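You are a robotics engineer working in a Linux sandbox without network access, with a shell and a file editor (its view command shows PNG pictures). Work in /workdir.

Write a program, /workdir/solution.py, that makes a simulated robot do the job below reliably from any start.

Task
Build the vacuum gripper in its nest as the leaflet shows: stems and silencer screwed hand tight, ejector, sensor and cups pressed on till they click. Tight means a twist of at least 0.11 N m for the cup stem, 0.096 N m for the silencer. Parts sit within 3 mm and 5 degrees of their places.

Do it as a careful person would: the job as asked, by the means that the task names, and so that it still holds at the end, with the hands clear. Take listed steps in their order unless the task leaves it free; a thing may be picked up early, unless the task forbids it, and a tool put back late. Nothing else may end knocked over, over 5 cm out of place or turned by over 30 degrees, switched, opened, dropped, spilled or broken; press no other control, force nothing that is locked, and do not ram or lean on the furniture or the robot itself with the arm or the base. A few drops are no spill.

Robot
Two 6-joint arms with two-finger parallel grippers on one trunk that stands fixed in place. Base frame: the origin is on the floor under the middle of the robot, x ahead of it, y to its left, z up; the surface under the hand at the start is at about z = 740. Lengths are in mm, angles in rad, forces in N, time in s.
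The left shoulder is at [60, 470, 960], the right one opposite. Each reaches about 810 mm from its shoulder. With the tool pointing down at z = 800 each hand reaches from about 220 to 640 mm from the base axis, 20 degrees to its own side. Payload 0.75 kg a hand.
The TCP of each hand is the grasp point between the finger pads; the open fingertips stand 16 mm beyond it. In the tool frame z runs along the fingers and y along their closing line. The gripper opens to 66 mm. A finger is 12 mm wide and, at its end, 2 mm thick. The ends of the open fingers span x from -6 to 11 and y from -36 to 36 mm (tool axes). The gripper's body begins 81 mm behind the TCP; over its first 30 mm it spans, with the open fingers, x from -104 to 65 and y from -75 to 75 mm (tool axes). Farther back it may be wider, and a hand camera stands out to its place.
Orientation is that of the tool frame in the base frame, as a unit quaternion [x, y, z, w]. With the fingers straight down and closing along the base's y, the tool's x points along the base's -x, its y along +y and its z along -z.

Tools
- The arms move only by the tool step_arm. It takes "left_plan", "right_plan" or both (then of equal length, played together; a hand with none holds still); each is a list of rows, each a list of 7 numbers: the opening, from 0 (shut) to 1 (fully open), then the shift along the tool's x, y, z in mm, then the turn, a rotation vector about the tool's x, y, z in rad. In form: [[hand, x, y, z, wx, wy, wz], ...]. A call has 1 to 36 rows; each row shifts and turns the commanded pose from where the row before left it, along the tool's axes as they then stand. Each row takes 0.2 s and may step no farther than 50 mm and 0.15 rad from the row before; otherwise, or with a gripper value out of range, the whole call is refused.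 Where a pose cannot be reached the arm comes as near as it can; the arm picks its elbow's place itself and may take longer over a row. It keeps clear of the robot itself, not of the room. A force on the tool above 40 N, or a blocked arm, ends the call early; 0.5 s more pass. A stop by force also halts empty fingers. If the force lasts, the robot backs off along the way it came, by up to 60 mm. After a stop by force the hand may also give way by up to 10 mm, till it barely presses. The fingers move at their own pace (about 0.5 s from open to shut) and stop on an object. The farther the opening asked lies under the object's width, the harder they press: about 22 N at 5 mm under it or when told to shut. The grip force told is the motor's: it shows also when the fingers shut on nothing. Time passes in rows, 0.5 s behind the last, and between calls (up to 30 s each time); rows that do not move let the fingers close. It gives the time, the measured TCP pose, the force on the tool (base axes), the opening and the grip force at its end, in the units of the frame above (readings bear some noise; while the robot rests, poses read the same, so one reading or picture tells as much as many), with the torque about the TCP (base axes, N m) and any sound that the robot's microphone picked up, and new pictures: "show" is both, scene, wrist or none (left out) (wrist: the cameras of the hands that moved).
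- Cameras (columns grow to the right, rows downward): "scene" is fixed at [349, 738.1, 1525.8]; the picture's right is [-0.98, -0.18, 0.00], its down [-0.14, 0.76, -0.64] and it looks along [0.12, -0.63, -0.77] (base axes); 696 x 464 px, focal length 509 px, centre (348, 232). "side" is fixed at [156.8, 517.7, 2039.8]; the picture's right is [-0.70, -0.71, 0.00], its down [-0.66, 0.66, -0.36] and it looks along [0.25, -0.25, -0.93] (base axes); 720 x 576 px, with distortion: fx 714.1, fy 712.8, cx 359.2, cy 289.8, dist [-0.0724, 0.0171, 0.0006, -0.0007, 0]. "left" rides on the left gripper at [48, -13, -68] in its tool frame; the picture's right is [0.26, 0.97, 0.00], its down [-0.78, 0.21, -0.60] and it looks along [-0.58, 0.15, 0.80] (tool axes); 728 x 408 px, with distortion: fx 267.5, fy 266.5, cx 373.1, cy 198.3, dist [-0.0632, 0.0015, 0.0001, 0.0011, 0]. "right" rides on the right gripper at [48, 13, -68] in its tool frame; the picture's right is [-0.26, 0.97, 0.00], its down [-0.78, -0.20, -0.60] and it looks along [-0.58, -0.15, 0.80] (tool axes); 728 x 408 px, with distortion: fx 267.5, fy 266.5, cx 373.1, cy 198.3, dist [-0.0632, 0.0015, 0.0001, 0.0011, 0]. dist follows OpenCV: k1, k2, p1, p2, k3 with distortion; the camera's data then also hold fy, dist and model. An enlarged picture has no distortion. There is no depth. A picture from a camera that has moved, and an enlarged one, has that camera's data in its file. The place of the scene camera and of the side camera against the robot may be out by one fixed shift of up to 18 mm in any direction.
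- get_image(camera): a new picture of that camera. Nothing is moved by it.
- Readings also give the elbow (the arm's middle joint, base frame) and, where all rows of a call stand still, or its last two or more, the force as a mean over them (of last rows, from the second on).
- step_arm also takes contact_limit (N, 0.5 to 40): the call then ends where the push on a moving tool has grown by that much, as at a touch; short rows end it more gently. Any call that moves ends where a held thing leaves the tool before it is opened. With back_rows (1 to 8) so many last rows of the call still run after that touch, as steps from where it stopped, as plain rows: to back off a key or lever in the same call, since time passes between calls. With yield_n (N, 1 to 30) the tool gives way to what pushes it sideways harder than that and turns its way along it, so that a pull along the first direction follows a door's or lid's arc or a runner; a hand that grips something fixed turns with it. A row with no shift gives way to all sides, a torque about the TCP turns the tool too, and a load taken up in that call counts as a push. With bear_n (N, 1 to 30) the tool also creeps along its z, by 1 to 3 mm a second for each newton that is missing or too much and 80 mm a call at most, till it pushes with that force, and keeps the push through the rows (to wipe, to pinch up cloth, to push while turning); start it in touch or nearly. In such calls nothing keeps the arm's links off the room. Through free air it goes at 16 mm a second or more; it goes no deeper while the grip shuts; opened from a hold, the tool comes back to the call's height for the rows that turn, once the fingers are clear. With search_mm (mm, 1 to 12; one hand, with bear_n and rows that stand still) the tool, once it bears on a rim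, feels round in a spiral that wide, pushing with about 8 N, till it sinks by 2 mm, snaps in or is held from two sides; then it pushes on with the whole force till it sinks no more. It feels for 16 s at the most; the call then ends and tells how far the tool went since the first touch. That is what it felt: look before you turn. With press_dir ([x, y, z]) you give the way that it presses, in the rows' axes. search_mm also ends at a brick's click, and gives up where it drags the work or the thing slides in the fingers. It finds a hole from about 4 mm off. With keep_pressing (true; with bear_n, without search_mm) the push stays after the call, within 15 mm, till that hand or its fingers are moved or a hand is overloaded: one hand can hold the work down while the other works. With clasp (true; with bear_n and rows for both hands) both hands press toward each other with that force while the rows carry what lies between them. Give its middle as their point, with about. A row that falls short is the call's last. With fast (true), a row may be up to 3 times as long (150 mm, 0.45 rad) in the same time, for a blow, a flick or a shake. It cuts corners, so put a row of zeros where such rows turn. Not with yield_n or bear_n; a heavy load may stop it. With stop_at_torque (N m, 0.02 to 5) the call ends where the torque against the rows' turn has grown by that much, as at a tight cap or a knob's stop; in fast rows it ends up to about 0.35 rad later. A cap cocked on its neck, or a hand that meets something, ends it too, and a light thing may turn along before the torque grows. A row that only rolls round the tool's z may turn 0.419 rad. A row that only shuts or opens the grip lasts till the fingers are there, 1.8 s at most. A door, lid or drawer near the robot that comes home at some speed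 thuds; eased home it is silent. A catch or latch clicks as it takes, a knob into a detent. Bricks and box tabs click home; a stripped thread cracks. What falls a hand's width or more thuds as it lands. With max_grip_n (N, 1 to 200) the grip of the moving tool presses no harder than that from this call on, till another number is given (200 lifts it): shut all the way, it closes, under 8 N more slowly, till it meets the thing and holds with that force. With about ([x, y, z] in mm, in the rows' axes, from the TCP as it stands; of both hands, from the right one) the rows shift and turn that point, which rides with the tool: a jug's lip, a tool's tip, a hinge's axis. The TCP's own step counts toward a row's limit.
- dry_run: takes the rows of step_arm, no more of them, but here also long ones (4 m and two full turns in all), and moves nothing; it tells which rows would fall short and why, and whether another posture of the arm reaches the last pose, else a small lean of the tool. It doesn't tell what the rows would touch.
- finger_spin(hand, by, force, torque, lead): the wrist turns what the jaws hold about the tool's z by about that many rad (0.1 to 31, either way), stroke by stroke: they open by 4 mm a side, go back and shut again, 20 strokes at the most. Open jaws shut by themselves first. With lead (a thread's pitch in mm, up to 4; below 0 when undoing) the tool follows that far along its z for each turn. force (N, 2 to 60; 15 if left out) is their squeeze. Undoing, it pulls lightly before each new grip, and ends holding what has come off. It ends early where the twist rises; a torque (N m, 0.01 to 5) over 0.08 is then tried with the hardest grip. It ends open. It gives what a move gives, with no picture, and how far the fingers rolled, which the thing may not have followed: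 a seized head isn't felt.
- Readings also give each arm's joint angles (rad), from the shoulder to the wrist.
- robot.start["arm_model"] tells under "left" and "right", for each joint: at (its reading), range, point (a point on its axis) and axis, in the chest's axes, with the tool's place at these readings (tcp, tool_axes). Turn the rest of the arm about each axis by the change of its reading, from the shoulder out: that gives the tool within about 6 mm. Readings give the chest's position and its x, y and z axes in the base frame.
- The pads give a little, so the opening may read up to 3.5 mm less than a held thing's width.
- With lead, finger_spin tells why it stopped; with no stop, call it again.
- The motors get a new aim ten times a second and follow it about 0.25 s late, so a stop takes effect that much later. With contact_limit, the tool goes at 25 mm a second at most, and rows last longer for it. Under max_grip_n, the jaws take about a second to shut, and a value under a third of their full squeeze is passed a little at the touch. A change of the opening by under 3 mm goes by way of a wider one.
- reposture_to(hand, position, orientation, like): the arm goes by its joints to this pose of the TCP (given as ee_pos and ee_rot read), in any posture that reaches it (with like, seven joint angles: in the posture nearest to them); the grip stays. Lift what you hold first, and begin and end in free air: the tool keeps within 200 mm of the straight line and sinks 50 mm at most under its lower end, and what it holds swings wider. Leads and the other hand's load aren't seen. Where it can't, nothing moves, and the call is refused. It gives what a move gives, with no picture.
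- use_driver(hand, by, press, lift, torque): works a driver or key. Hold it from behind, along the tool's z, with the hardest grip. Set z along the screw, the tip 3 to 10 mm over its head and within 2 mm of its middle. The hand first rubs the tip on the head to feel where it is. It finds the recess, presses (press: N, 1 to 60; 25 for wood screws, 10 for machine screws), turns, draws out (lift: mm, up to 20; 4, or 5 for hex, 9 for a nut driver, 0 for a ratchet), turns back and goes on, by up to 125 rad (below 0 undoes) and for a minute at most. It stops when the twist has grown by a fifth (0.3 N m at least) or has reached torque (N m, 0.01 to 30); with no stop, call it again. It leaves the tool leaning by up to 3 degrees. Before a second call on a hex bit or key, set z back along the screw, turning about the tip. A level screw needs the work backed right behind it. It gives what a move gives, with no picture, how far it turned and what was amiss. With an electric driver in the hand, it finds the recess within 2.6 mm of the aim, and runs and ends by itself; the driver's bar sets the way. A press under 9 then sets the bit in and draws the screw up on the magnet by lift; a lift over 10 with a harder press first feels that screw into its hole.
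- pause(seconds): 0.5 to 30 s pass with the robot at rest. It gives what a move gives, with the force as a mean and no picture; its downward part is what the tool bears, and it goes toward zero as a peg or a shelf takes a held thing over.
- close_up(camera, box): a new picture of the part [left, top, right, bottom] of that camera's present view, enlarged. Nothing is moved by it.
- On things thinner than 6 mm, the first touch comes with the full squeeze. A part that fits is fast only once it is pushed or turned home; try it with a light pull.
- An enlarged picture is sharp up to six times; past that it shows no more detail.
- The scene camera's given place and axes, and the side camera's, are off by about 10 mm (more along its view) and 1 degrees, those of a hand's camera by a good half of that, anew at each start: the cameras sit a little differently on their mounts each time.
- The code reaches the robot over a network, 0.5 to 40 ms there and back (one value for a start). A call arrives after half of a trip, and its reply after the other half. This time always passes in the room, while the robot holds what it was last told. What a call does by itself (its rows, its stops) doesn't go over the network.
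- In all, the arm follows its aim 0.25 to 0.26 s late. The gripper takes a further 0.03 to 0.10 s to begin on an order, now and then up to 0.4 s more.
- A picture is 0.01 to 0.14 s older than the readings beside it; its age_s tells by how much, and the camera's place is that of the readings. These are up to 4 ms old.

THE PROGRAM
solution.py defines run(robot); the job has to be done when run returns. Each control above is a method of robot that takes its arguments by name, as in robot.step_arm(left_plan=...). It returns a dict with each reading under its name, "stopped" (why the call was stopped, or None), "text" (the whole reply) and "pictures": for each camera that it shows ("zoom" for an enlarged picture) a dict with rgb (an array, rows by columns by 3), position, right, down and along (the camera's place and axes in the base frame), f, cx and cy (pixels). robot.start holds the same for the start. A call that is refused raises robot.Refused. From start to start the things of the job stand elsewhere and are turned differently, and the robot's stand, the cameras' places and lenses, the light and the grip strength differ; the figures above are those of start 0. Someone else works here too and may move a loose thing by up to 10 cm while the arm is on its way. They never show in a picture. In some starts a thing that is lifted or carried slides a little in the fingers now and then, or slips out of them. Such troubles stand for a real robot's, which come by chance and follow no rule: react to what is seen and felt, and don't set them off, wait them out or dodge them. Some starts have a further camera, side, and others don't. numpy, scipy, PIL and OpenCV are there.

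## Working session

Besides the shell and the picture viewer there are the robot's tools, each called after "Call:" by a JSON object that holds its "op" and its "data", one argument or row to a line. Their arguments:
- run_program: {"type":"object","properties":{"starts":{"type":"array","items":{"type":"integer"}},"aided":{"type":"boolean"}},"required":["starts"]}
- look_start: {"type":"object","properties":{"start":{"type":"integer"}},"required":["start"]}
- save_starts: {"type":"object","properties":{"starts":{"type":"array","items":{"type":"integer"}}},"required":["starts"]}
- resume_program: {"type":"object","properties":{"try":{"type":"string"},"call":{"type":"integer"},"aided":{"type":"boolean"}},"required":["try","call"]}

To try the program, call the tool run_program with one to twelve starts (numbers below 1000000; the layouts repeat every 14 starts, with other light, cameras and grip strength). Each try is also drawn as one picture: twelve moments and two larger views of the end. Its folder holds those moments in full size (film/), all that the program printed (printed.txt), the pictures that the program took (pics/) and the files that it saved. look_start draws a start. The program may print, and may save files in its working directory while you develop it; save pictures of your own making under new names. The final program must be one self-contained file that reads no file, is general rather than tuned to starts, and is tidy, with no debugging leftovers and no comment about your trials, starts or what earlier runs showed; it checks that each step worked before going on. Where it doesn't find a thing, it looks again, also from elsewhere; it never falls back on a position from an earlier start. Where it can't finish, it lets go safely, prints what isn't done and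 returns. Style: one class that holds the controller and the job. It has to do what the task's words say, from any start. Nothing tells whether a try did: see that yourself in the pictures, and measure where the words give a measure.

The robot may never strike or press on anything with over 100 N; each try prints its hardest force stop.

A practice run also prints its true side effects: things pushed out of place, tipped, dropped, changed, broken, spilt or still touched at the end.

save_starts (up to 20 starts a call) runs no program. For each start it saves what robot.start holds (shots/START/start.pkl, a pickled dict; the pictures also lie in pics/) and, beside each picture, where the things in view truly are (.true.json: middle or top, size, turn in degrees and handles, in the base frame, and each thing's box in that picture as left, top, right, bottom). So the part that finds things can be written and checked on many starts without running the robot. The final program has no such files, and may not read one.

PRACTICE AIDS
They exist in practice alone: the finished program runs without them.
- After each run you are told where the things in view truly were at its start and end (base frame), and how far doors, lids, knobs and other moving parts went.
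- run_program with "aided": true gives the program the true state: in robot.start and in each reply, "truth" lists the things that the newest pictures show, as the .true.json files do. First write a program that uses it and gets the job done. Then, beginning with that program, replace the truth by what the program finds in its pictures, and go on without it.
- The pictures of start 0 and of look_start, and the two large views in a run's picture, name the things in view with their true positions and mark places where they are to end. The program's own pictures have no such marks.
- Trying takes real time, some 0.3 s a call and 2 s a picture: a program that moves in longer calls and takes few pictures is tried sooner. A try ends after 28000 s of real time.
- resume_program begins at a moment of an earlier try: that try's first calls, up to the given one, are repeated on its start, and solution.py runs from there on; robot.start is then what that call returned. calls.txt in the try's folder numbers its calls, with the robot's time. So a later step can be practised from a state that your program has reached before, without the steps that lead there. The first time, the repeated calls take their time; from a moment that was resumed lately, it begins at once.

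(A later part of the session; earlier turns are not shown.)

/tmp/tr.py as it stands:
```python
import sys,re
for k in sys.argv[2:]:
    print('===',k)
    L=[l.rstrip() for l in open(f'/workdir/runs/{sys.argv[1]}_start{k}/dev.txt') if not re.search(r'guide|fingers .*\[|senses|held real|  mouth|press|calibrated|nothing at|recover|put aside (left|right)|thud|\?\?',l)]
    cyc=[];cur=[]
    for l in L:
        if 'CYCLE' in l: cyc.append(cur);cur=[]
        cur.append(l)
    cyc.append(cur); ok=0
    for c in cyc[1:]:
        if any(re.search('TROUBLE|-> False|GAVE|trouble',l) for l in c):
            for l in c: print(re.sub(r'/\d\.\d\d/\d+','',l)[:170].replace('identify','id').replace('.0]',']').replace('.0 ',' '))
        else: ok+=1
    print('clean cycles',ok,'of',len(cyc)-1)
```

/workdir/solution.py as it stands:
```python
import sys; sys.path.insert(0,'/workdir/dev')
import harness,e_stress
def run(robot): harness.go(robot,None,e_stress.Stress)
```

```bash
cd /workdir; cp dev/frozen_1.py solution.py; python3 /tmp/tr.py 049 0 4 5 8 10 12
```

```text
=== 0
#200 t298 CYCLE stem real 424
#204 t303  id left stem [501.7 288.8 773] stem:0.38 sile:0.20 ejec:0.19 stem 0.38 [502 290.1 775.3] tilt 159 head 5 [511, 293, 760] y130 t154 z[734, 785]
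#205 t303  id left stem [577.1 242.7 773] stem:0.51 sile:0.24 ejec:0.28 stem 0.51 [592.8 238.7 750.1] tilt 90 head 16 [599, 245, 751] y-74 t90 z[737, 765]
#208 t327  again stem:0.65 sile:0.28 ejec:0.23 stem 0.65 [591.8 238.2 750.7] tilt 90 head 16 [599, 245, 751] y-74 t90 z[737, 765]
#208 t327  put aside -> False
#212 t334  id left stem [387.5 379.9 773] stem:0.79 sile:0.46 stem 0.79 [388.8 380.2 771.5] tilt 0 head 0 [394, 385, 771] y-102 t0 z[750, 791]
#212 t334  take left own 5 lean 5 turn 0
#225 t346  taken w 20.8 stem:0.78 stem:0.72 [-0.3 -0 -0.3 0.2 -0.8 -0] [0.1 0.1 -1] [396, 384, 826] y-102 t0 z[805, 846]
#228 t352 DROPPED stem f 0.00 [409.6 472.7 812.8]
#297 t484 CYCLE stem real 731
#301 t490  id left stem [227.6 664.1 773] stem:0.31 sile:0.18 ejec:0.17 stem 0.31 [224.5 665.5 764] tilt 59 head 148 [222, 677, 751] y147 t90 z[739, 763]
#302 t490  id left stem [537.5 431.7 773] stem:0.53 sile:0.26 ejec:0.93 ejector 0.93 [536.8 431.8 763.1] tilt 0 head 0 [511, 293, 760] y130 t154 z[734, 785]
#306 t501  id left stem [496.8 293 773] stem:0.41 sile:0.22 ejec:0.19 stem 0.41 [503.7 287.5 761.8] tilt 154 head -95 [511, 293, 760] y130 t154 z[734, 785]
#309 t514  again stem:0.57 sile:0.35 ejec:0.28 stem 0.57 [502.9 286.6 762] tilt 154 head -99 [511, 293, 760] y130 t154 z[734, 785]
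#312 t521  take left own 140 lean -14 turn -77
#324 t536  taken w 20.6 stem:0.49 stem:0.69 [1.2 0.1 -3.2 -0.1 -1.1 -0.1] [1 -1 -3.8] [510, 292, 813] y131 t153 z[787, 838]
#337 t553  set down [380 0 758] tilt 90 head -30 stem:0.66
#337 t553  put aside -> True
#340 t556  id left stem [375.1 14.8 773] stem:0.43 sile:0.44 ejec:0.37 stem 0.43 [382.8 6.7 756.4] tilt 157 head -59 [392, 13, 751] y-125 t90 z[737, 764]
#343 t570  again stem:0.65 sile:0.45 ejec:0.37 stem 0.65 [381.4 6.7 751.6] tilt 90 head -35 [392, 13, 751] y-125 t90 z[737, 764]
#346 t576  take left own 90 lean 0 turn 20
#356 t588  taken w 20.3 stem:0.56 stem:0.72 [0.1 -0.1 0.1 -0 0.4 -0.4] [0.7 0.2 0.4] [392, 15, 804] y-125 t90 z[791, 818]
#369 t606  set down [320 -40 751] tilt 90 head 75 stem:0.76
#369 t606  put aside -> True
#372 t611  id left stem [320.4 -38.7 773] stem:0.69 sile:0.38 ejec:0.40 stem 0.69 [325.3 -45.7 750.9] tilt 90 head 76 [335, -39, 751] y-14 t90 z[736, 766]
#372 t611  take left own 50 lean -40 turn 138
#382 t633  taken w 20.5 stem:0.68 stem:0.77 [0.6 0 -0.2 -0.2 0.3 0.2] [-0.8 1.4 2] [333, -38, 806] y-14 t90 z[791, 821]
#383 t639 drop trouble the left arm stopped: the stem has left the fingers
#386 t643 CYCLE stem real 987
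#390 t647  id left stem [335.1 418.4 773] stem:0.64 sile:0.45 ejec:0.33 stem 0.64 [338.4 413.2 752.2] tilt 90 head -112 [344, 416, 751] y159 t90 z[735, 767]
#390 t647  take left own 50 lean -40 turn -101
#399 t669  taken w 20.3 stem:0.63 stem:0.73 [0 -0 -0.1 -0 -0.8 0] [-1.1 -3 -2.1] [343, 416, 804] y158 t90 z[789, 820]
#400 t675 drop trouble the left arm stopped: the stem has left the fingers
#486 t848 CYCLE stem real 1356
#490 t852  id left stem [473.2 242.6 773] stem:0.24 sile:0.13 ejec:0.16 stem 0.24 [484.9 227.7 751.3] tilt 58 head 161 [495, 222, 751] y106 t90 z[736, 766]
#491 t852  id left stem [537.4 432.1 773] stem:0.58 sile:0.27 ejec:0.92 ejector 0.92 [537 432.1 763.1] tilt 0 head 0 [599, 245, 751] y-74 t90 z[737, 765]
#495 t865  id left stem [534.9 377.2 773] stem:0.18 sile:0.71 silencer 0.71 [534.5 377.5 771.6] tilt 0 head 0 [599, 245, 751] y-74 t90 z[737, 765]
#496 t865  id left stem [568.3 250.8 773] stem:0.56 sile:0.18 ejec:0.21 stem 0.56 [591.9 239.6 753.7] tilt 89 head 16 [599, 245, 751] y-74 t90 z[737, 765]
#499 t879  again stem:0.48 sile:0.14 ejec:0.36 stem 0.41 [588.8 236.6 754.2] tilt 40 head 86 [599, 245, 751] y-74 t90 z[737, 765]
#502 t886  id left stem [537.3 430.8 773] stem:0.48 sile:0.21 ejec:0.88 ejector 0.88 [539 431 764.9] tilt 0 head 0 [599, 245, 751] y-74 t90 z[737, 765]
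#509 t892  id left stem [534.8 377.4 773] stem:0.29 sile:0.71 silencer 0.71 [534.2 377.7 771.4] tilt 0 head 0 [599, 245, 751] y-74 t90 z[737, 765]
#510 t892  id left stem [483.6 238.7 773] stem:0.32 sile:0.10 ejec:0.18 stem 0.32 [486.5 227.5 751.5] tilt 57 head -91 [495, 222, 751] y106 t90 z[736, 766]
#511 t892  id left stem [538.7 431.1 773] stem:0.59 sile:0.25 ejec:0.87 ejector 0.87 [537.5 431.5 764.6] tilt 0 head 0 [599, 245, 751] y-74 t90 z[737, 765]
#515 t906  id left stem [581.7 243.4 773] stem:0.45 sile:0.33 ejec:0.30 stem 0.45 [591.7 239 753.1] tilt 90 head 16 [599, 245, 751] y-74 t90 z[737, 765]
#516 t906  id left stem [534.4 377.4 773] stem:0.31 sile:0.86 silencer 0.86 [532.7 377.3 771.7] tilt 0 head 0 [599, 245, 751] y-74 t90 z[737, 765]
#517 t906  id left stem [538.3 430.2 773] stem:0.63 sile:0.21 stem 0.63 [535.9 428.3 776.5] tilt 180 head 0 [599, 245, 751] y-74 t90 z[737, 765]
#520 t919  take left own 140 lean -40 turn -88
#529 t932  taken w 20.5 stem:0.67 stem:0.91 [-0.6 -0.3 1.2 -0.1 0.1 -0.1] [1.6 1.3 -4] [599, 245, 751] y-74 t90 z[737, 765]
#546 t954  set down [380 0 758] tilt 90 head -30 stem:0.92
#546 t954  put aside -> True
#549 t958  id left stem [468.3 202.3 773] stem:0.28 sile:0.26 ejec:0.32 stem 0.28 [469.5 205.6 769.2] tilt 133 head 33 [495, 222, 751] y106 t90 z[736, 766]
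#550 t958  id left stem [275.7 -582.2 773] stem:0.00 sile:0.00 ejec:0.00 stem 0.00 [279 -585.2 773.6] tilt 0 head 0 [495, 222, 751] y106 t90 z[736, 766]
#551 t958  id left stem [376.7 4.7 773] stem:0.39 sile:0.26 ejec:0.21 stem 0.39 [381.6 -2 754.4] tilt 89 head -37 [495, 222, 751] y106 t90 z[736, 766]
#555 t981  id left stem [575.1 243.2 773] stem:0.47 sile:0.33 ejec:0.26 stem 0.47 [593.7 238.2 751.1] tilt 90 head 17 [599, 245, 751] y-74 t90 z[737, 765]
#558 t995  again stem:0.66 sile:0.25 ejec:0.16 stem 0.66 [592.4 237.9 751.7] tilt 90 head 16 [599, 245, 751] y-74 t90 z[737, 765]
#561 t1001  take left own 90 lean 0 turn 65
#564 t1008  taken w 55.7 stem:0.37 None None [599, 245, 751] y-74 t90 z[737, 765]
#564 t1008 TROUBLE the stem is not seen where it was
#570 t1016  id left stem [582.3 243.2 773] stem:0.27 sile:0.26 ejec:0.30 stem 0.27 [593.5 240.5 751.8] tilt 55 head 161 [599, 245, 751] y-74 t90 z[737, 765]
#573 t1030  again stem:0.67 sile:0.31 ejec:0.26 stem 0.68 [591.5 238 750.9] tilt 90 head 16 [599, 245, 751] y-74 t90 z[737, 765]
#573 t1030  put aside -> False
#577 t1037  id left stem [534.9 377.5 773] stem:0.18 sile:0.73 silencer 0.73 [534.3 377.8 771.6] tilt 0 head 0 [599, 245, 751] y-74 t90 z[737, 765]
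#578 t1037  id left stem [375.1 30.5 773] stem:0.39 sile:0.19 ejec:0.24 stem 0.39 [380.9 9.3 758.1] tilt 91 head -38 [495, 222, 751] y106 t90 z[736, 766]
#585 t1051  id left stem [534.2 377.3 773] stem:0.31 sile:0.71 silencer 0.71 [533.8 377.8 771.8] tilt 0 head 0 [599, 245, 751] y-74 t90 z[737, 765]
#586 t1051  id left stem [482.9 238.9 773] stem:0.21 sile:0.12 ejec:0.16 stem 0.21 [485.6 228.3 752.8] tilt 57 head -91 [495, 222, 751] y106 t90 z[736, 766]
#590 t1064  id left stem [534.4 377.1 773] stem:0.21 sile:0.71 silencer 0.71 [534.2 376.5 771.4] tilt 0 head 0 [599, 245, 751] y-74 t90 z[737, 765]
#591 t1064  id left stem [382.7 20.6 773] stem:0.45 sile:0.26 ejec:0.29 stem 0.45 [383.1 2.9 756.7] tilt 90 head -36 [495, 222, 751] y106 t90 z[736, 766]
#595 t1080  id left stem [200 444 773] stem:0.20 sile:0.12 ejec:0.09 stem 0.20 [205.8 442.7 768.9] tilt 113 head 179 [208, 444, 751] y5 t90 z[736, 766]
#596 t1080  id left stem [207.8 657.7 773] stem:0.59 sile:0.38 ejec:0.21 stem 0.59 [221.2 675.5 753.4] tilt 90 head 57 [222, 677, 751] y147 t90 z[739, 763]
#599 t1105  again stem:0.65 sile:0.21 ejec:0.17 stem 0.64 [217.2 677.5 751.8] tilt 90 head 57 [222, 677, 751] y147 t90 z[739, 763]
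#599 t1105  take left own 55 lean -35 turn 5
#609 t1121  taken w 0 stem:0.69 None None [215, 716, 751] y129 t90 z[735, 767]
#609 t1121 TROUBLE the left arm stopped: the stem has left the fingers
#616 t1129  id left stem [197 719.7 773] stem:0.61 sile:0.29 ejec:0.31 stem 0.61 [197.1 732.7 754] tilt 90 head 39 [202, 733, 751] y-51 t90 z[736, 766]
#619 t1143  again stem:0.64 sile:0.28 ejec:0.35 stem 0.64 [197.1 732.1 753.3] tilt 90 head 38 [202, 733, 751] y-51 t90 z[736, 766]
#619 t1143  take left own 55 lean -35 turn -23
#628 t1159  taken w 20.8 stem:0.70 stem:0.78 [1.1 -0.1 -0.1 0.3 -0 -0.4] [-0.3 0.6 -2.5] [201, 731, 803] y-51 t90 z[788, 818]
#630 t1166 DROPPED stem f 0.51 [492.8 342 881.4]
clean cycles 11 of 15
=== 4
#249 t379 CYCLE stem real 550
#253 t382  id left stem [552.7 273.5 773] stem:0.60 sile:0.43 ejec:0.35 stem 0.60 [565.2 267.9 752.9] tilt 90 head -30 [563, 259, 751] y-121 t90 z[735, 767]
#256 t394  again stem:0.67 sile:0.27 ejec:0.40 stem 0.67 [565.4 267.7 750.4] tilt 90 head -30 [563, 259, 751] y-121 t90 z[735, 767]
#259 t399  take left own -110 lean -20 turn 106
#266 t411  taken w 26.5 stem:0.71 None None [566, 255, 751] y-149 t90 z[735, 766]
#266 t411 TROUBLE the fingers missed the stem
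#272 t421  id left stem [559.3 268.6 773] stem:0.69 sile:0.33 ejec:0.37 stem 0.69 [569.8 263.3 750.5] tilt 90 head -58 [567, 255, 751] y-149 t90 z[735, 766]
#275 t435  take left own -110 lean -20 turn 119
#287 t452  taken w 20.3 stem:0.64 stem:0.71 [1 -4.1 -0 -11.2 -7.5 20.7] [-0.7 1.2 -1.5] [562, 256, 787] y179 t99 z[769, 806]
#288 t454    !! step_arm None stopped in row 4 (left hand): the force on the tool passed its limit at 40 N (the readings are from after the stop); the commanded pose is n
#288 t454    check: the left arm stopped: stopped in row 4 (left hand): the force on the tool passed its limit at 40 N (the readings are from after the stop); the command
#288 t454 TROUBLE the left arm stopped: stopped in row 4 (left hand): the force on the tool passed its limit at 40 N (the readings are from after the stop); the commanded
#305 t480  set down [300 -20 751] tilt 90 head 45 stem:0.70
#310 t491  id right stem [311.1 -51.8 773] stem:0.44 sile:0.28 ejec:0.35 stem 0.44 [311.5 -44.6 755] tilt 34 head -136 [294, -33, 751] y-45 t90 z[735, 767]
#313 t504  again stem:0.65 sile:0.38 ejec:0.41 stem 0.66 [311.7 -43.4 750.8] tilt 90 head 44 [294, -33, 751] y-45 t90 z[735, 767]
#316 t511  take right own 90 lean 0 turn -15
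#326 t522  taken w 20.2 stem:0.63 stem:0.70 [0.7 0 0.8 0 0.7 -0.1] [1.1 0.1 1.4] [296, -32, 805] y-45 t90 z[789, 820]
#340 t537  set down [300 40 751] tilt 90 head 75 stem:0.75
#340 t537  put aside -> True
#345 t547  id left stem [278.7 55.1 773] stem:0.77 sile:0.51 ejec:0.42 stem 0.77 [285.7 54.6 750.8] tilt 90 head 77 [280, 51, 751] y-13 t90 z[735, 766]
#345 t547  take left own 50 lean -40 turn 139
#355 t571  taken w 20.3 stem:0.61 stem:0.73 [-0.2 0.1 0.1 -0.4 0 0.5] [-0.1 1.3 -1.5] [280, 52, 806] y-13 t90 z[790, 821]
#357 t578 DROPPED stem f 0.86 [609.7 126.9 879.7]
#357 t578 CYCLE stem real 877
#361 t583  id left stem [656.5 135.6 773] stem:0.47 sile:0.33 ejec:0.34 stem 0.47 [667.7 129.9 751.1] tilt 121 head 142 [666, 123, 751] y-38 t90 z[736, 766]
#364 t595  again stem:0.73 sile:0.23 ejec:0.21 stem 0.73 [670 131.7 748.8] tilt 90 head 52 [666, 123, 751] y-38 t90 z[736, 766]
#364 t595  put aside -> False
#368 t602  id left stem [442.8 469.3 773] stem:0.81 sile:0.48 stem 0.81 [444.2 469.8 770.1] tilt 0 head 0 [442, 463, 771] y-59 t0 z[750, 791]
#368 t602  take left own 15 lean 15 turn -16
#379 t614  taken w 20.3 stem:0.77 stem:0.76 [0.8 -0.2 0.2 0.7 0.3 -0.2] [-0.8 -0.1 -1.1] [444, 462, 826] y-59 t0 z[805, 847]
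#382 t619 DROPPED stem f 0.00 [493.3 378.9 794.4]
#502 t819 CYCLE stem real 1269
#506 t823  id left stem [515.7 301.1 773] stem:0.43 sile:0.26 ejec:0.32 stem 0.43 [525.4 298.5 754.4] tilt 39 head -168 [523, 292, 751] y124 t90 z[739, 763]
#509 t840  again stem:0.74 sile:0.28 ejec:0.37 stem 0.74 [526 299.1 749.1] tilt 90 head 35 [523, 292, 751] y124 t90 z[739, 763]
#512 t846  take left own 70 lean -20 turn 55
#532 t880  taken w 0 stem:0.66 None None [517, 284, 751] y80 t90 z[740, 762]
#532 t880 TROUBLE the fingers missed the stem
#538 t889  id left stem [508.1 288.3 773] stem:0.61 sile:0.33 ejec:0.26 stem 0.61 [518.9 283.5 750.1] tilt 90 head -9 [515, 276, 751] y-100 t90 z[736, 767]
#541 t902  again stem:0.72 sile:0.41 ejec:0.33 stem 0.73 [518 283.4 749.9] tilt 90 head -9 [515, 276, 751] y-100 t90 z[736, 767]
#544 t908  take left own -76 lean 9 turn -77
#553 t920  taken w 40 stem:0.70 stem:0.80 [0.7 -0.1 0 1.1 -0 0.1] [-0.1 -0.6 -0.6] [518, 276, 805] y-100 t90 z[789, 821]
#571 t940  set down [300 -20 751] tilt 90 head 75 stem:0.72
#571 t940  put aside -> True
#574 t943  id left stem [296.8 -17.5 773] stem:0.70 sile:0.49 ejec:0.40 stem 0.70 [301.5 -24.5 749.6] tilt 90 head 74 [294, -27, 751] y-16 t90 z[735, 766]
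#574 t943  take left own 55 lean -35 turn 139
#583 t967  taken w 20.2 stem:0.69 stem:0.75 [-0.3 0 0.2 -0.1 0.7 0.2] [-0.7 2.4 -0.1] [295, -27, 806] y-16 t90 z[790, 821]
#585 t975 DROPPED stem f 0.81 [525.1 270.6 866.5]
clean cycles 11 of 14
=== 5
#213 t325 CYCLE stem real 477
#217 t330  id left stem [516.7 306.7 773] stem:0.35 sile:0.43 ejec:0.34 stem 0.35 [528.9 299 755.3] tilt 33 head 166 [534, 326, 751] y157 t90 z[736, 766]
#220 t342  again stem:0.61 sile:0.21 ejec:0.30 stem 0.61 [526.9 304 753.9] tilt 89 head 66 [534, 326, 751] y157 t90 z[736, 766]
#223 t348  take left own 102 lean 20 turn -5
#243 t378  taken w 17.2 stem:0.57 None None [535, 337, 751] y160 t92 z[735, 767]
#243 t378 TROUBLE the fingers missed the stem
#249 t386  id left stem [520.6 316.3 773] stem:0.44 sile:0.34 ejec:0.37 stem 0.47 [527.4 315.2 755.3] tilt 148 head 26 [534, 337, 751] y158 t90 z[735, 766]
#252 t401  again stem:0.70 sile:0.25 ejec:0.33 stem 0.70 [528 314.9 753.7] tilt 89 head 67 [534, 337, 751] y158 t90 z[735, 766]
#255 t407  take left own -98 lean -9 turn -160
#264 t421  taken w 27.8 stem:0.60 stem:0.24 [3.3 0.6 1.2 3.5 0 -23.7] [-0.9 -0.5 -0.8] [533, 336, 805] y136 t91 z[789, 820]
#278 t439  set down [380 0 751] tilt 90 head 90 stem:0.25
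#278 t439  put aside -> True
#281 t444  id left stem [376.5 6 773] stem:0.51 sile:0.41 ejec:0.41 stem 0.51 [376.3 -3.8 755.5] tilt 149 head -93 [402, 19, 751] y134 t90 z[735, 766]
#284 t457  again stem:0.64 sile:0.29 ejec:0.23 stem 0.64 [382.4 0.7 751.3] tilt 90 head 43 [402, 19, 751] y134 t90 z[735, 766]
#287 t463  take left own 90 lean 0 turn 98
#297 t477  taken w 20.3 stem:0.59 stem:0.60 [0.5 -0 -1.1 -0 0.7 -0] [-0 0.9 0.7] [402, 21, 805] y134 t90 z[789, 820]
#310 t493  set down [320 20 751] tilt 90 head 75 stem:0.71
#310 t493  put aside -> True
#313 t498  id left stem [316.3 22.6 773] stem:0.62 sile:0.40 ejec:0.36 stem 0.62 [321.8 16 750.7] tilt 90 head 75 [340, 33, 751] y167 t90 z[735, 766]
#313 t498  take left own 50 lean -40 turn 135
#322 t522  taken w 20.4 stem:0.65 stem:0.66 [-1.7 -0 0.5 0.3 -0.4 -0.3] [0.3 1.7 1.4] [340, 34, 807] y169 t91 z[791, 822]
#324 t529 DROPPED stem f 0.82 [469.9 239.1 904]
clean cycles 14 of 15
=== 8
#92 t121 CYCLE cup real 139
#108 t136  id left cup [501.7 -183.1 773] cup:0.00 cup 0.00 [497.5 -171.3 773.5] tilt 0 head 0 [476, -166, 773] y-103 t0 z[758, 787]
#112 t140  id left cup [508.1 -82.1 773] cup:0.42 cup 0.42 [514.3 -120.4 758] tilt 78 head 141 [491, -101, 773] y-103 t0 z[758, 787]
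#115 t150  again cup:0.88 cup 0.88 [503.2 -94.4 774] tilt 0 head 0 [491, -101, 773] y-103 t0 z[758, 787]
#115 t150  put aside -> False
#121 t162  id right cup [490.3 -100.2 773] cup:0.65 cup 0.65 [487 -102.1 775.6] tilt 0 head 0 [491, -101, 773] y-103 t0 z[758, 787]
#124 t165  take right own 0 lean 0 turn 0
#135 t177  taken w 31.9 cup:0.80 cup:0.80 [-0.3 -0.1 1 0.3 0 -0] [0.5 0.6 -1.7] [491, -103, 828] y-103 t1 z[813, 843]
#149 t193  set down [380 0 754.8] tilt 0 head 0 cup:0.81
#149 t193  put aside -> True
#154 t203  id left cup [392 5.2 773] cup:0.76 cup 0.76 [394 3.3 756.1] tilt 0 head 0 [383, -1, 755] y-88 t0 z[740, 769]
#154 t203  take left own 45 lean 45 turn -28
#166 t216  taken w 31.6 cup:0.81 cup:0.85 [-0.7 -0.7 -0.6 0.6 -1.2 -0.6] [-1.2 -0.4 -0.3] [382, 0, 812] y-89 t0 z[797, 827]
#168 t220 DROPPED cup f 0.83 [601.9 64.9 895]
#168 t220 CYCLE cup real 267
#172 t224  id left cup [628.9 -47.3 773] cup:0.86 cup 0.86 [635.8 -61.9 753.6] tilt 83 head -79 [622, -69, 755] y7 t83 z[730, 780]
#172 t224  put aside -> False
#178 t243  id right cup [610 -76.7 773] cup:0.89 cup 0.89 [618.7 -68.7 754.9] tilt 83 head -80 [622, -69, 755] y7 t83 z[730, 780]
#181 t255  take right own 54 lean -34 turn 179
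#197 t276  taken w 14.2 cup:0.86 None None [631, -62, 755] y-8 t77 z[727, 782]
#197 t276 TROUBLE the fingers missed the cup
#203 t288  id right cup [617.4 -72 773] cup:0.87 cup 0.87 [626.9 -60 753.6] tilt 66 head -89 [630, -59, 754] y-14 t66 z[725, 782]
#203 t288  put aside -> False
#207 t298  id right cup [504.3 -34.1 773] cup:0.79 cup 0.79 [501.5 -38.6 773.1] tilt 0 head 0 [506, -38, 773] y-103 t0 z[758, 787]
#210 t302  take right own 35 lean 35 turn -8
#224 t316  taken w 31.9 cup:0.77 cup:0.86 [1.2 -0.5 0.2 0.7 -0.2 -0.5] [0.1 -0.2 0.2] [505, -39, 829] y-103 t0 z[814, 844]
#240 t334  set down [380 0 754.8] tilt 0 head 0 cup:0.84
#240 t334  put aside -> True
#245 t344  id left cup [395 9.9 773] cup:0.74 cup 0.74 [397.1 7.8 755.9] tilt 0 head 0 [386, 3, 755] y-106 t0 z[740, 769]
#245 t344  take left own 20 lean 20 turn 0
#256 t356  taken w 31.3 cup:0.80 cup:0.90 [-0 -0.3 -1.2 0.1 -0.1 -0] [-0.9 -0 -0.1] [385, 5, 811] y-107 t0 z[797, 826]
#258 t360 DROPPED cup f 0.00 [389.3 10.1 802.4]
clean cycles 9 of 11
=== 10
#189 t276 CYCLE cup real 389
#193 t279  id left cup [643.8 121.8 773] cup:0.82 cup 0.82 [650.8 111.1 752.1] tilt 73 head -49 [647, 116, 754] y-149 t73 z[726, 782]
#193 t279  put aside -> False
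#197 t290  id left cup [411.2 22.4 773] cup:0.70 cup 0.70 [409.9 28.5 772.8] tilt 0 head 0 [407, 31, 773] y-88 t0 z[758, 787]
#197 t290  take left own 20 lean 20 turn 0
#207 t301  taken w 31.2 cup:0.72 cup:0.78 [-0.4 -0.4 0.3 0.9 -0.6 -0.3] [-0.1 0 -0.1] [407, 31, 829] y-88 t1 z[814, 844]
#210 t306 DROPPED cup f 0.00 [400.7 90.9 842.3]
#563 t863 CYCLE cup real 1275
#567 t866  id left cup [365 163.7 773] cup:0.18 cup 0.18 [361.7 165.9 751.8] tilt 153 head -100 [356, 169, 754] y106 t66 z[729, 779]
#568 t866  id left cup [636.4 111.2 773] cup:0.68 cup 0.68 [653 109.5 752.5] tilt 73 head -49 [647, 116, 754] y-149 t73 z[726, 782]
#568 t866  put aside -> False
#572 t884  id left cup [412.2 -43.6 773] cup:0.69 cup 0.69 [410.7 -37.9 773.1] tilt 0 head 0 [409, -35, 773] y-88 t0 z[758, 787]
#572 t884  take left own 20 lean 20 turn 0
#582 t895  taken w 30.8 cup:0.73 cup:0.74 [1.5 0.4 0.9 -0.6 -0.1 0.2] [0.3 -0 -0.6] [408, -33, 829] y-87 t1 z[814, 844]
#585 t900 DROPPED cup f 0.92 [522.7 67.8 913.4]
clean cycles 14 of 16
=== 12
#232 t307 CYCLE sensor real 399
#236 t310  id left sensor [366.8 44 773] sens:0.25 sensor 0.26 [367.9 23 761.6] tilt 117 head -122 [444, 242, 749] y-167 t90 z[737, 761]
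#246 t327  id left sensor [427.4 202 773] sens:0.61 sensor 0.61 [432.8 225.4 748.2] tilt 90 head -78 [444, 242, 749] y-167 t90 z[737, 761]
#249 t340  again sens:0.65 sensor 0.65 [433.5 225.6 749.1] tilt 90 head -78 [444, 242, 749] y-167 t90 z[737, 761]
#252 t347  take left own -90 lean -0 turn -157
#255 t355  taken w 55.4 sens:0.37 None None [444, 242, 749] y-167 t90 z[737, 761]
#255 t355 TROUBLE the sensor is not seen where it was
#261 t366  id left sensor [428.6 210.7 773] sens:0.56 sensor 0.56 [433.7 225 749.4] tilt 90 head -78 [444, 242, 749] y-167 t90 z[737, 761]
#264 t379  again sens:0.65 sensor 0.66 [433.5 225.9 749] tilt 90 head -79 [444, 242, 749] y-167 t90 z[737, 761]
#267 t385  take left own 90 lean -0 turn 21
#275 t395  taken w 21.1 sens:0.66 None None [351, 133, 749] y57 t90 z[737, 761]
#275 t395 TROUBLE the fingers missed the sensor
#281 t403  id left sensor [362.1 38.6 773] sens:0.17 sensor 0.17 [355.7 26.2 748.2] tilt 68 head -18 [314, 76, 749] y-123 t90 z[738, 761]
#291 t420  id left sensor [747.4 269.1 773] sens:0.32 sensor 0.33 [744.3 268 767.4] tilt 122 head 14 [314, 76, 749] y-123 t90 z[738, 761]
#295 t430  id left sensor [296.6 67.6 773] sens:0.66 sensor 0.66 [299.6 63.5 747.7] tilt 90 head -35 [314, 76, 749] y-123 t90 z[738, 761]
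#298 t446  take left own 90 lean 0 turn 50
#309 t459  taken w 16.6 sens:0.62 sens:0.84 [-3 -5.7 -3.1 -1.6 3.4 -23] [-0 0.3 -0.9] [316, 74, 804] y-97 t92 z[791, 817]
#319 t473  set down [300 -40 749] tilt 90 head 60 sens:0.73
#319 t473  put aside -> True
#322 t477  id left sensor [301.7 -19.2 773] sens:0.67 sensor 0.67 [303 -37.7 747.8] tilt 89 head 59 [321, -27, 749] y-30 t90 z[736, 761]
#325 t490  take left own 90 lean 1 turn 123
#335 t504  taken w 16.6 sens:0.69 sens:0.79 [0.6 -0.1 -1.7 -0 0.1 -0.1] [-0.7 1.7 -0.6] [320, -26, 804] y-30 t90 z[791, 816]
#350 t520  set down [400 100 749] tilt 90 head 90 sens:0.75
#350 t520  put aside -> True
#353 t525  id left sensor [392.4 113.3 773] sens:0.68 sensor 0.69 [402.8 95 748.5] tilt 90 head 91 [417, 108, 749] y2 t90 z[736, 761]
#353 t525  take left own 50 lean -40 turn 138
#363 t548  taken w 16.6 sens:0.68 sens:0.80 [-1 0.1 -0.1 -0.5 -1.7 0.5] [-0.7 0.6 -0.9] [418, 107, 805] y2 t90 z[792, 817]
#365 t556 DROPPED sensor f 0.00 [520.1 256.2 907.2]
#536 t852 CYCLE cup real 1325
#540 t858  id left cup [511.4 -50.8 773] cup:0.86 cup 0.86 [513 -53.9 770.5] tilt 67 head -81 [528, -31, 773] y-81 t0 z[758, 787]
#543 t868  take left own 59 lean -34 turn -122
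#546 t876  taken w 55.9 cup:0.08 None None [528, -31, 773] y-81 t0 z[758, 787]
#546 t876 TROUBLE the cup is not seen where it was
#554 t891  id right cup [533.4 -33.3 773] cup:0.76 cup 0.76 [530.1 -36.3 772.8] tilt 0 head 0 [528, -31, 773] y-81 t0 z[758, 787]
#557 t895  take right own 40 lean 40 turn -20
#572 t910  taken w 30.2 cup:0.76 cup:0.83 [-0.3 0.5 -0.2 -1.2 -0.6 1] [0 -1.6 -1.5] [531, -33, 829] y-84 t2 z[813, 844]
#588 t929  set down [360 -40 754.8] tilt 0 head 0 cup:0.80
#588 t929  put aside -> True
#593 t939  id left cup [340.8 -42.9 773] cup:0.73 cup 0.73 [342.5 -45.9 753.8] tilt 0 head 0 [362, -33, 755] y-25 t0 z[740, 769]
#593 t939  take left own 30 lean 30 turn -24
#603 t950  taken w 30.5 cup:0.69 cup:0.84 [-1 0 -0 0.4 -0.6 -0.2] [-0.2 0.3 -0.4] [362, -36, 810] y-24 t1 z[795, 825]
#605 t954 DROPPED cup f 0.48 [464.1 17.9 905.8]
clean cycles 13 of 15
```

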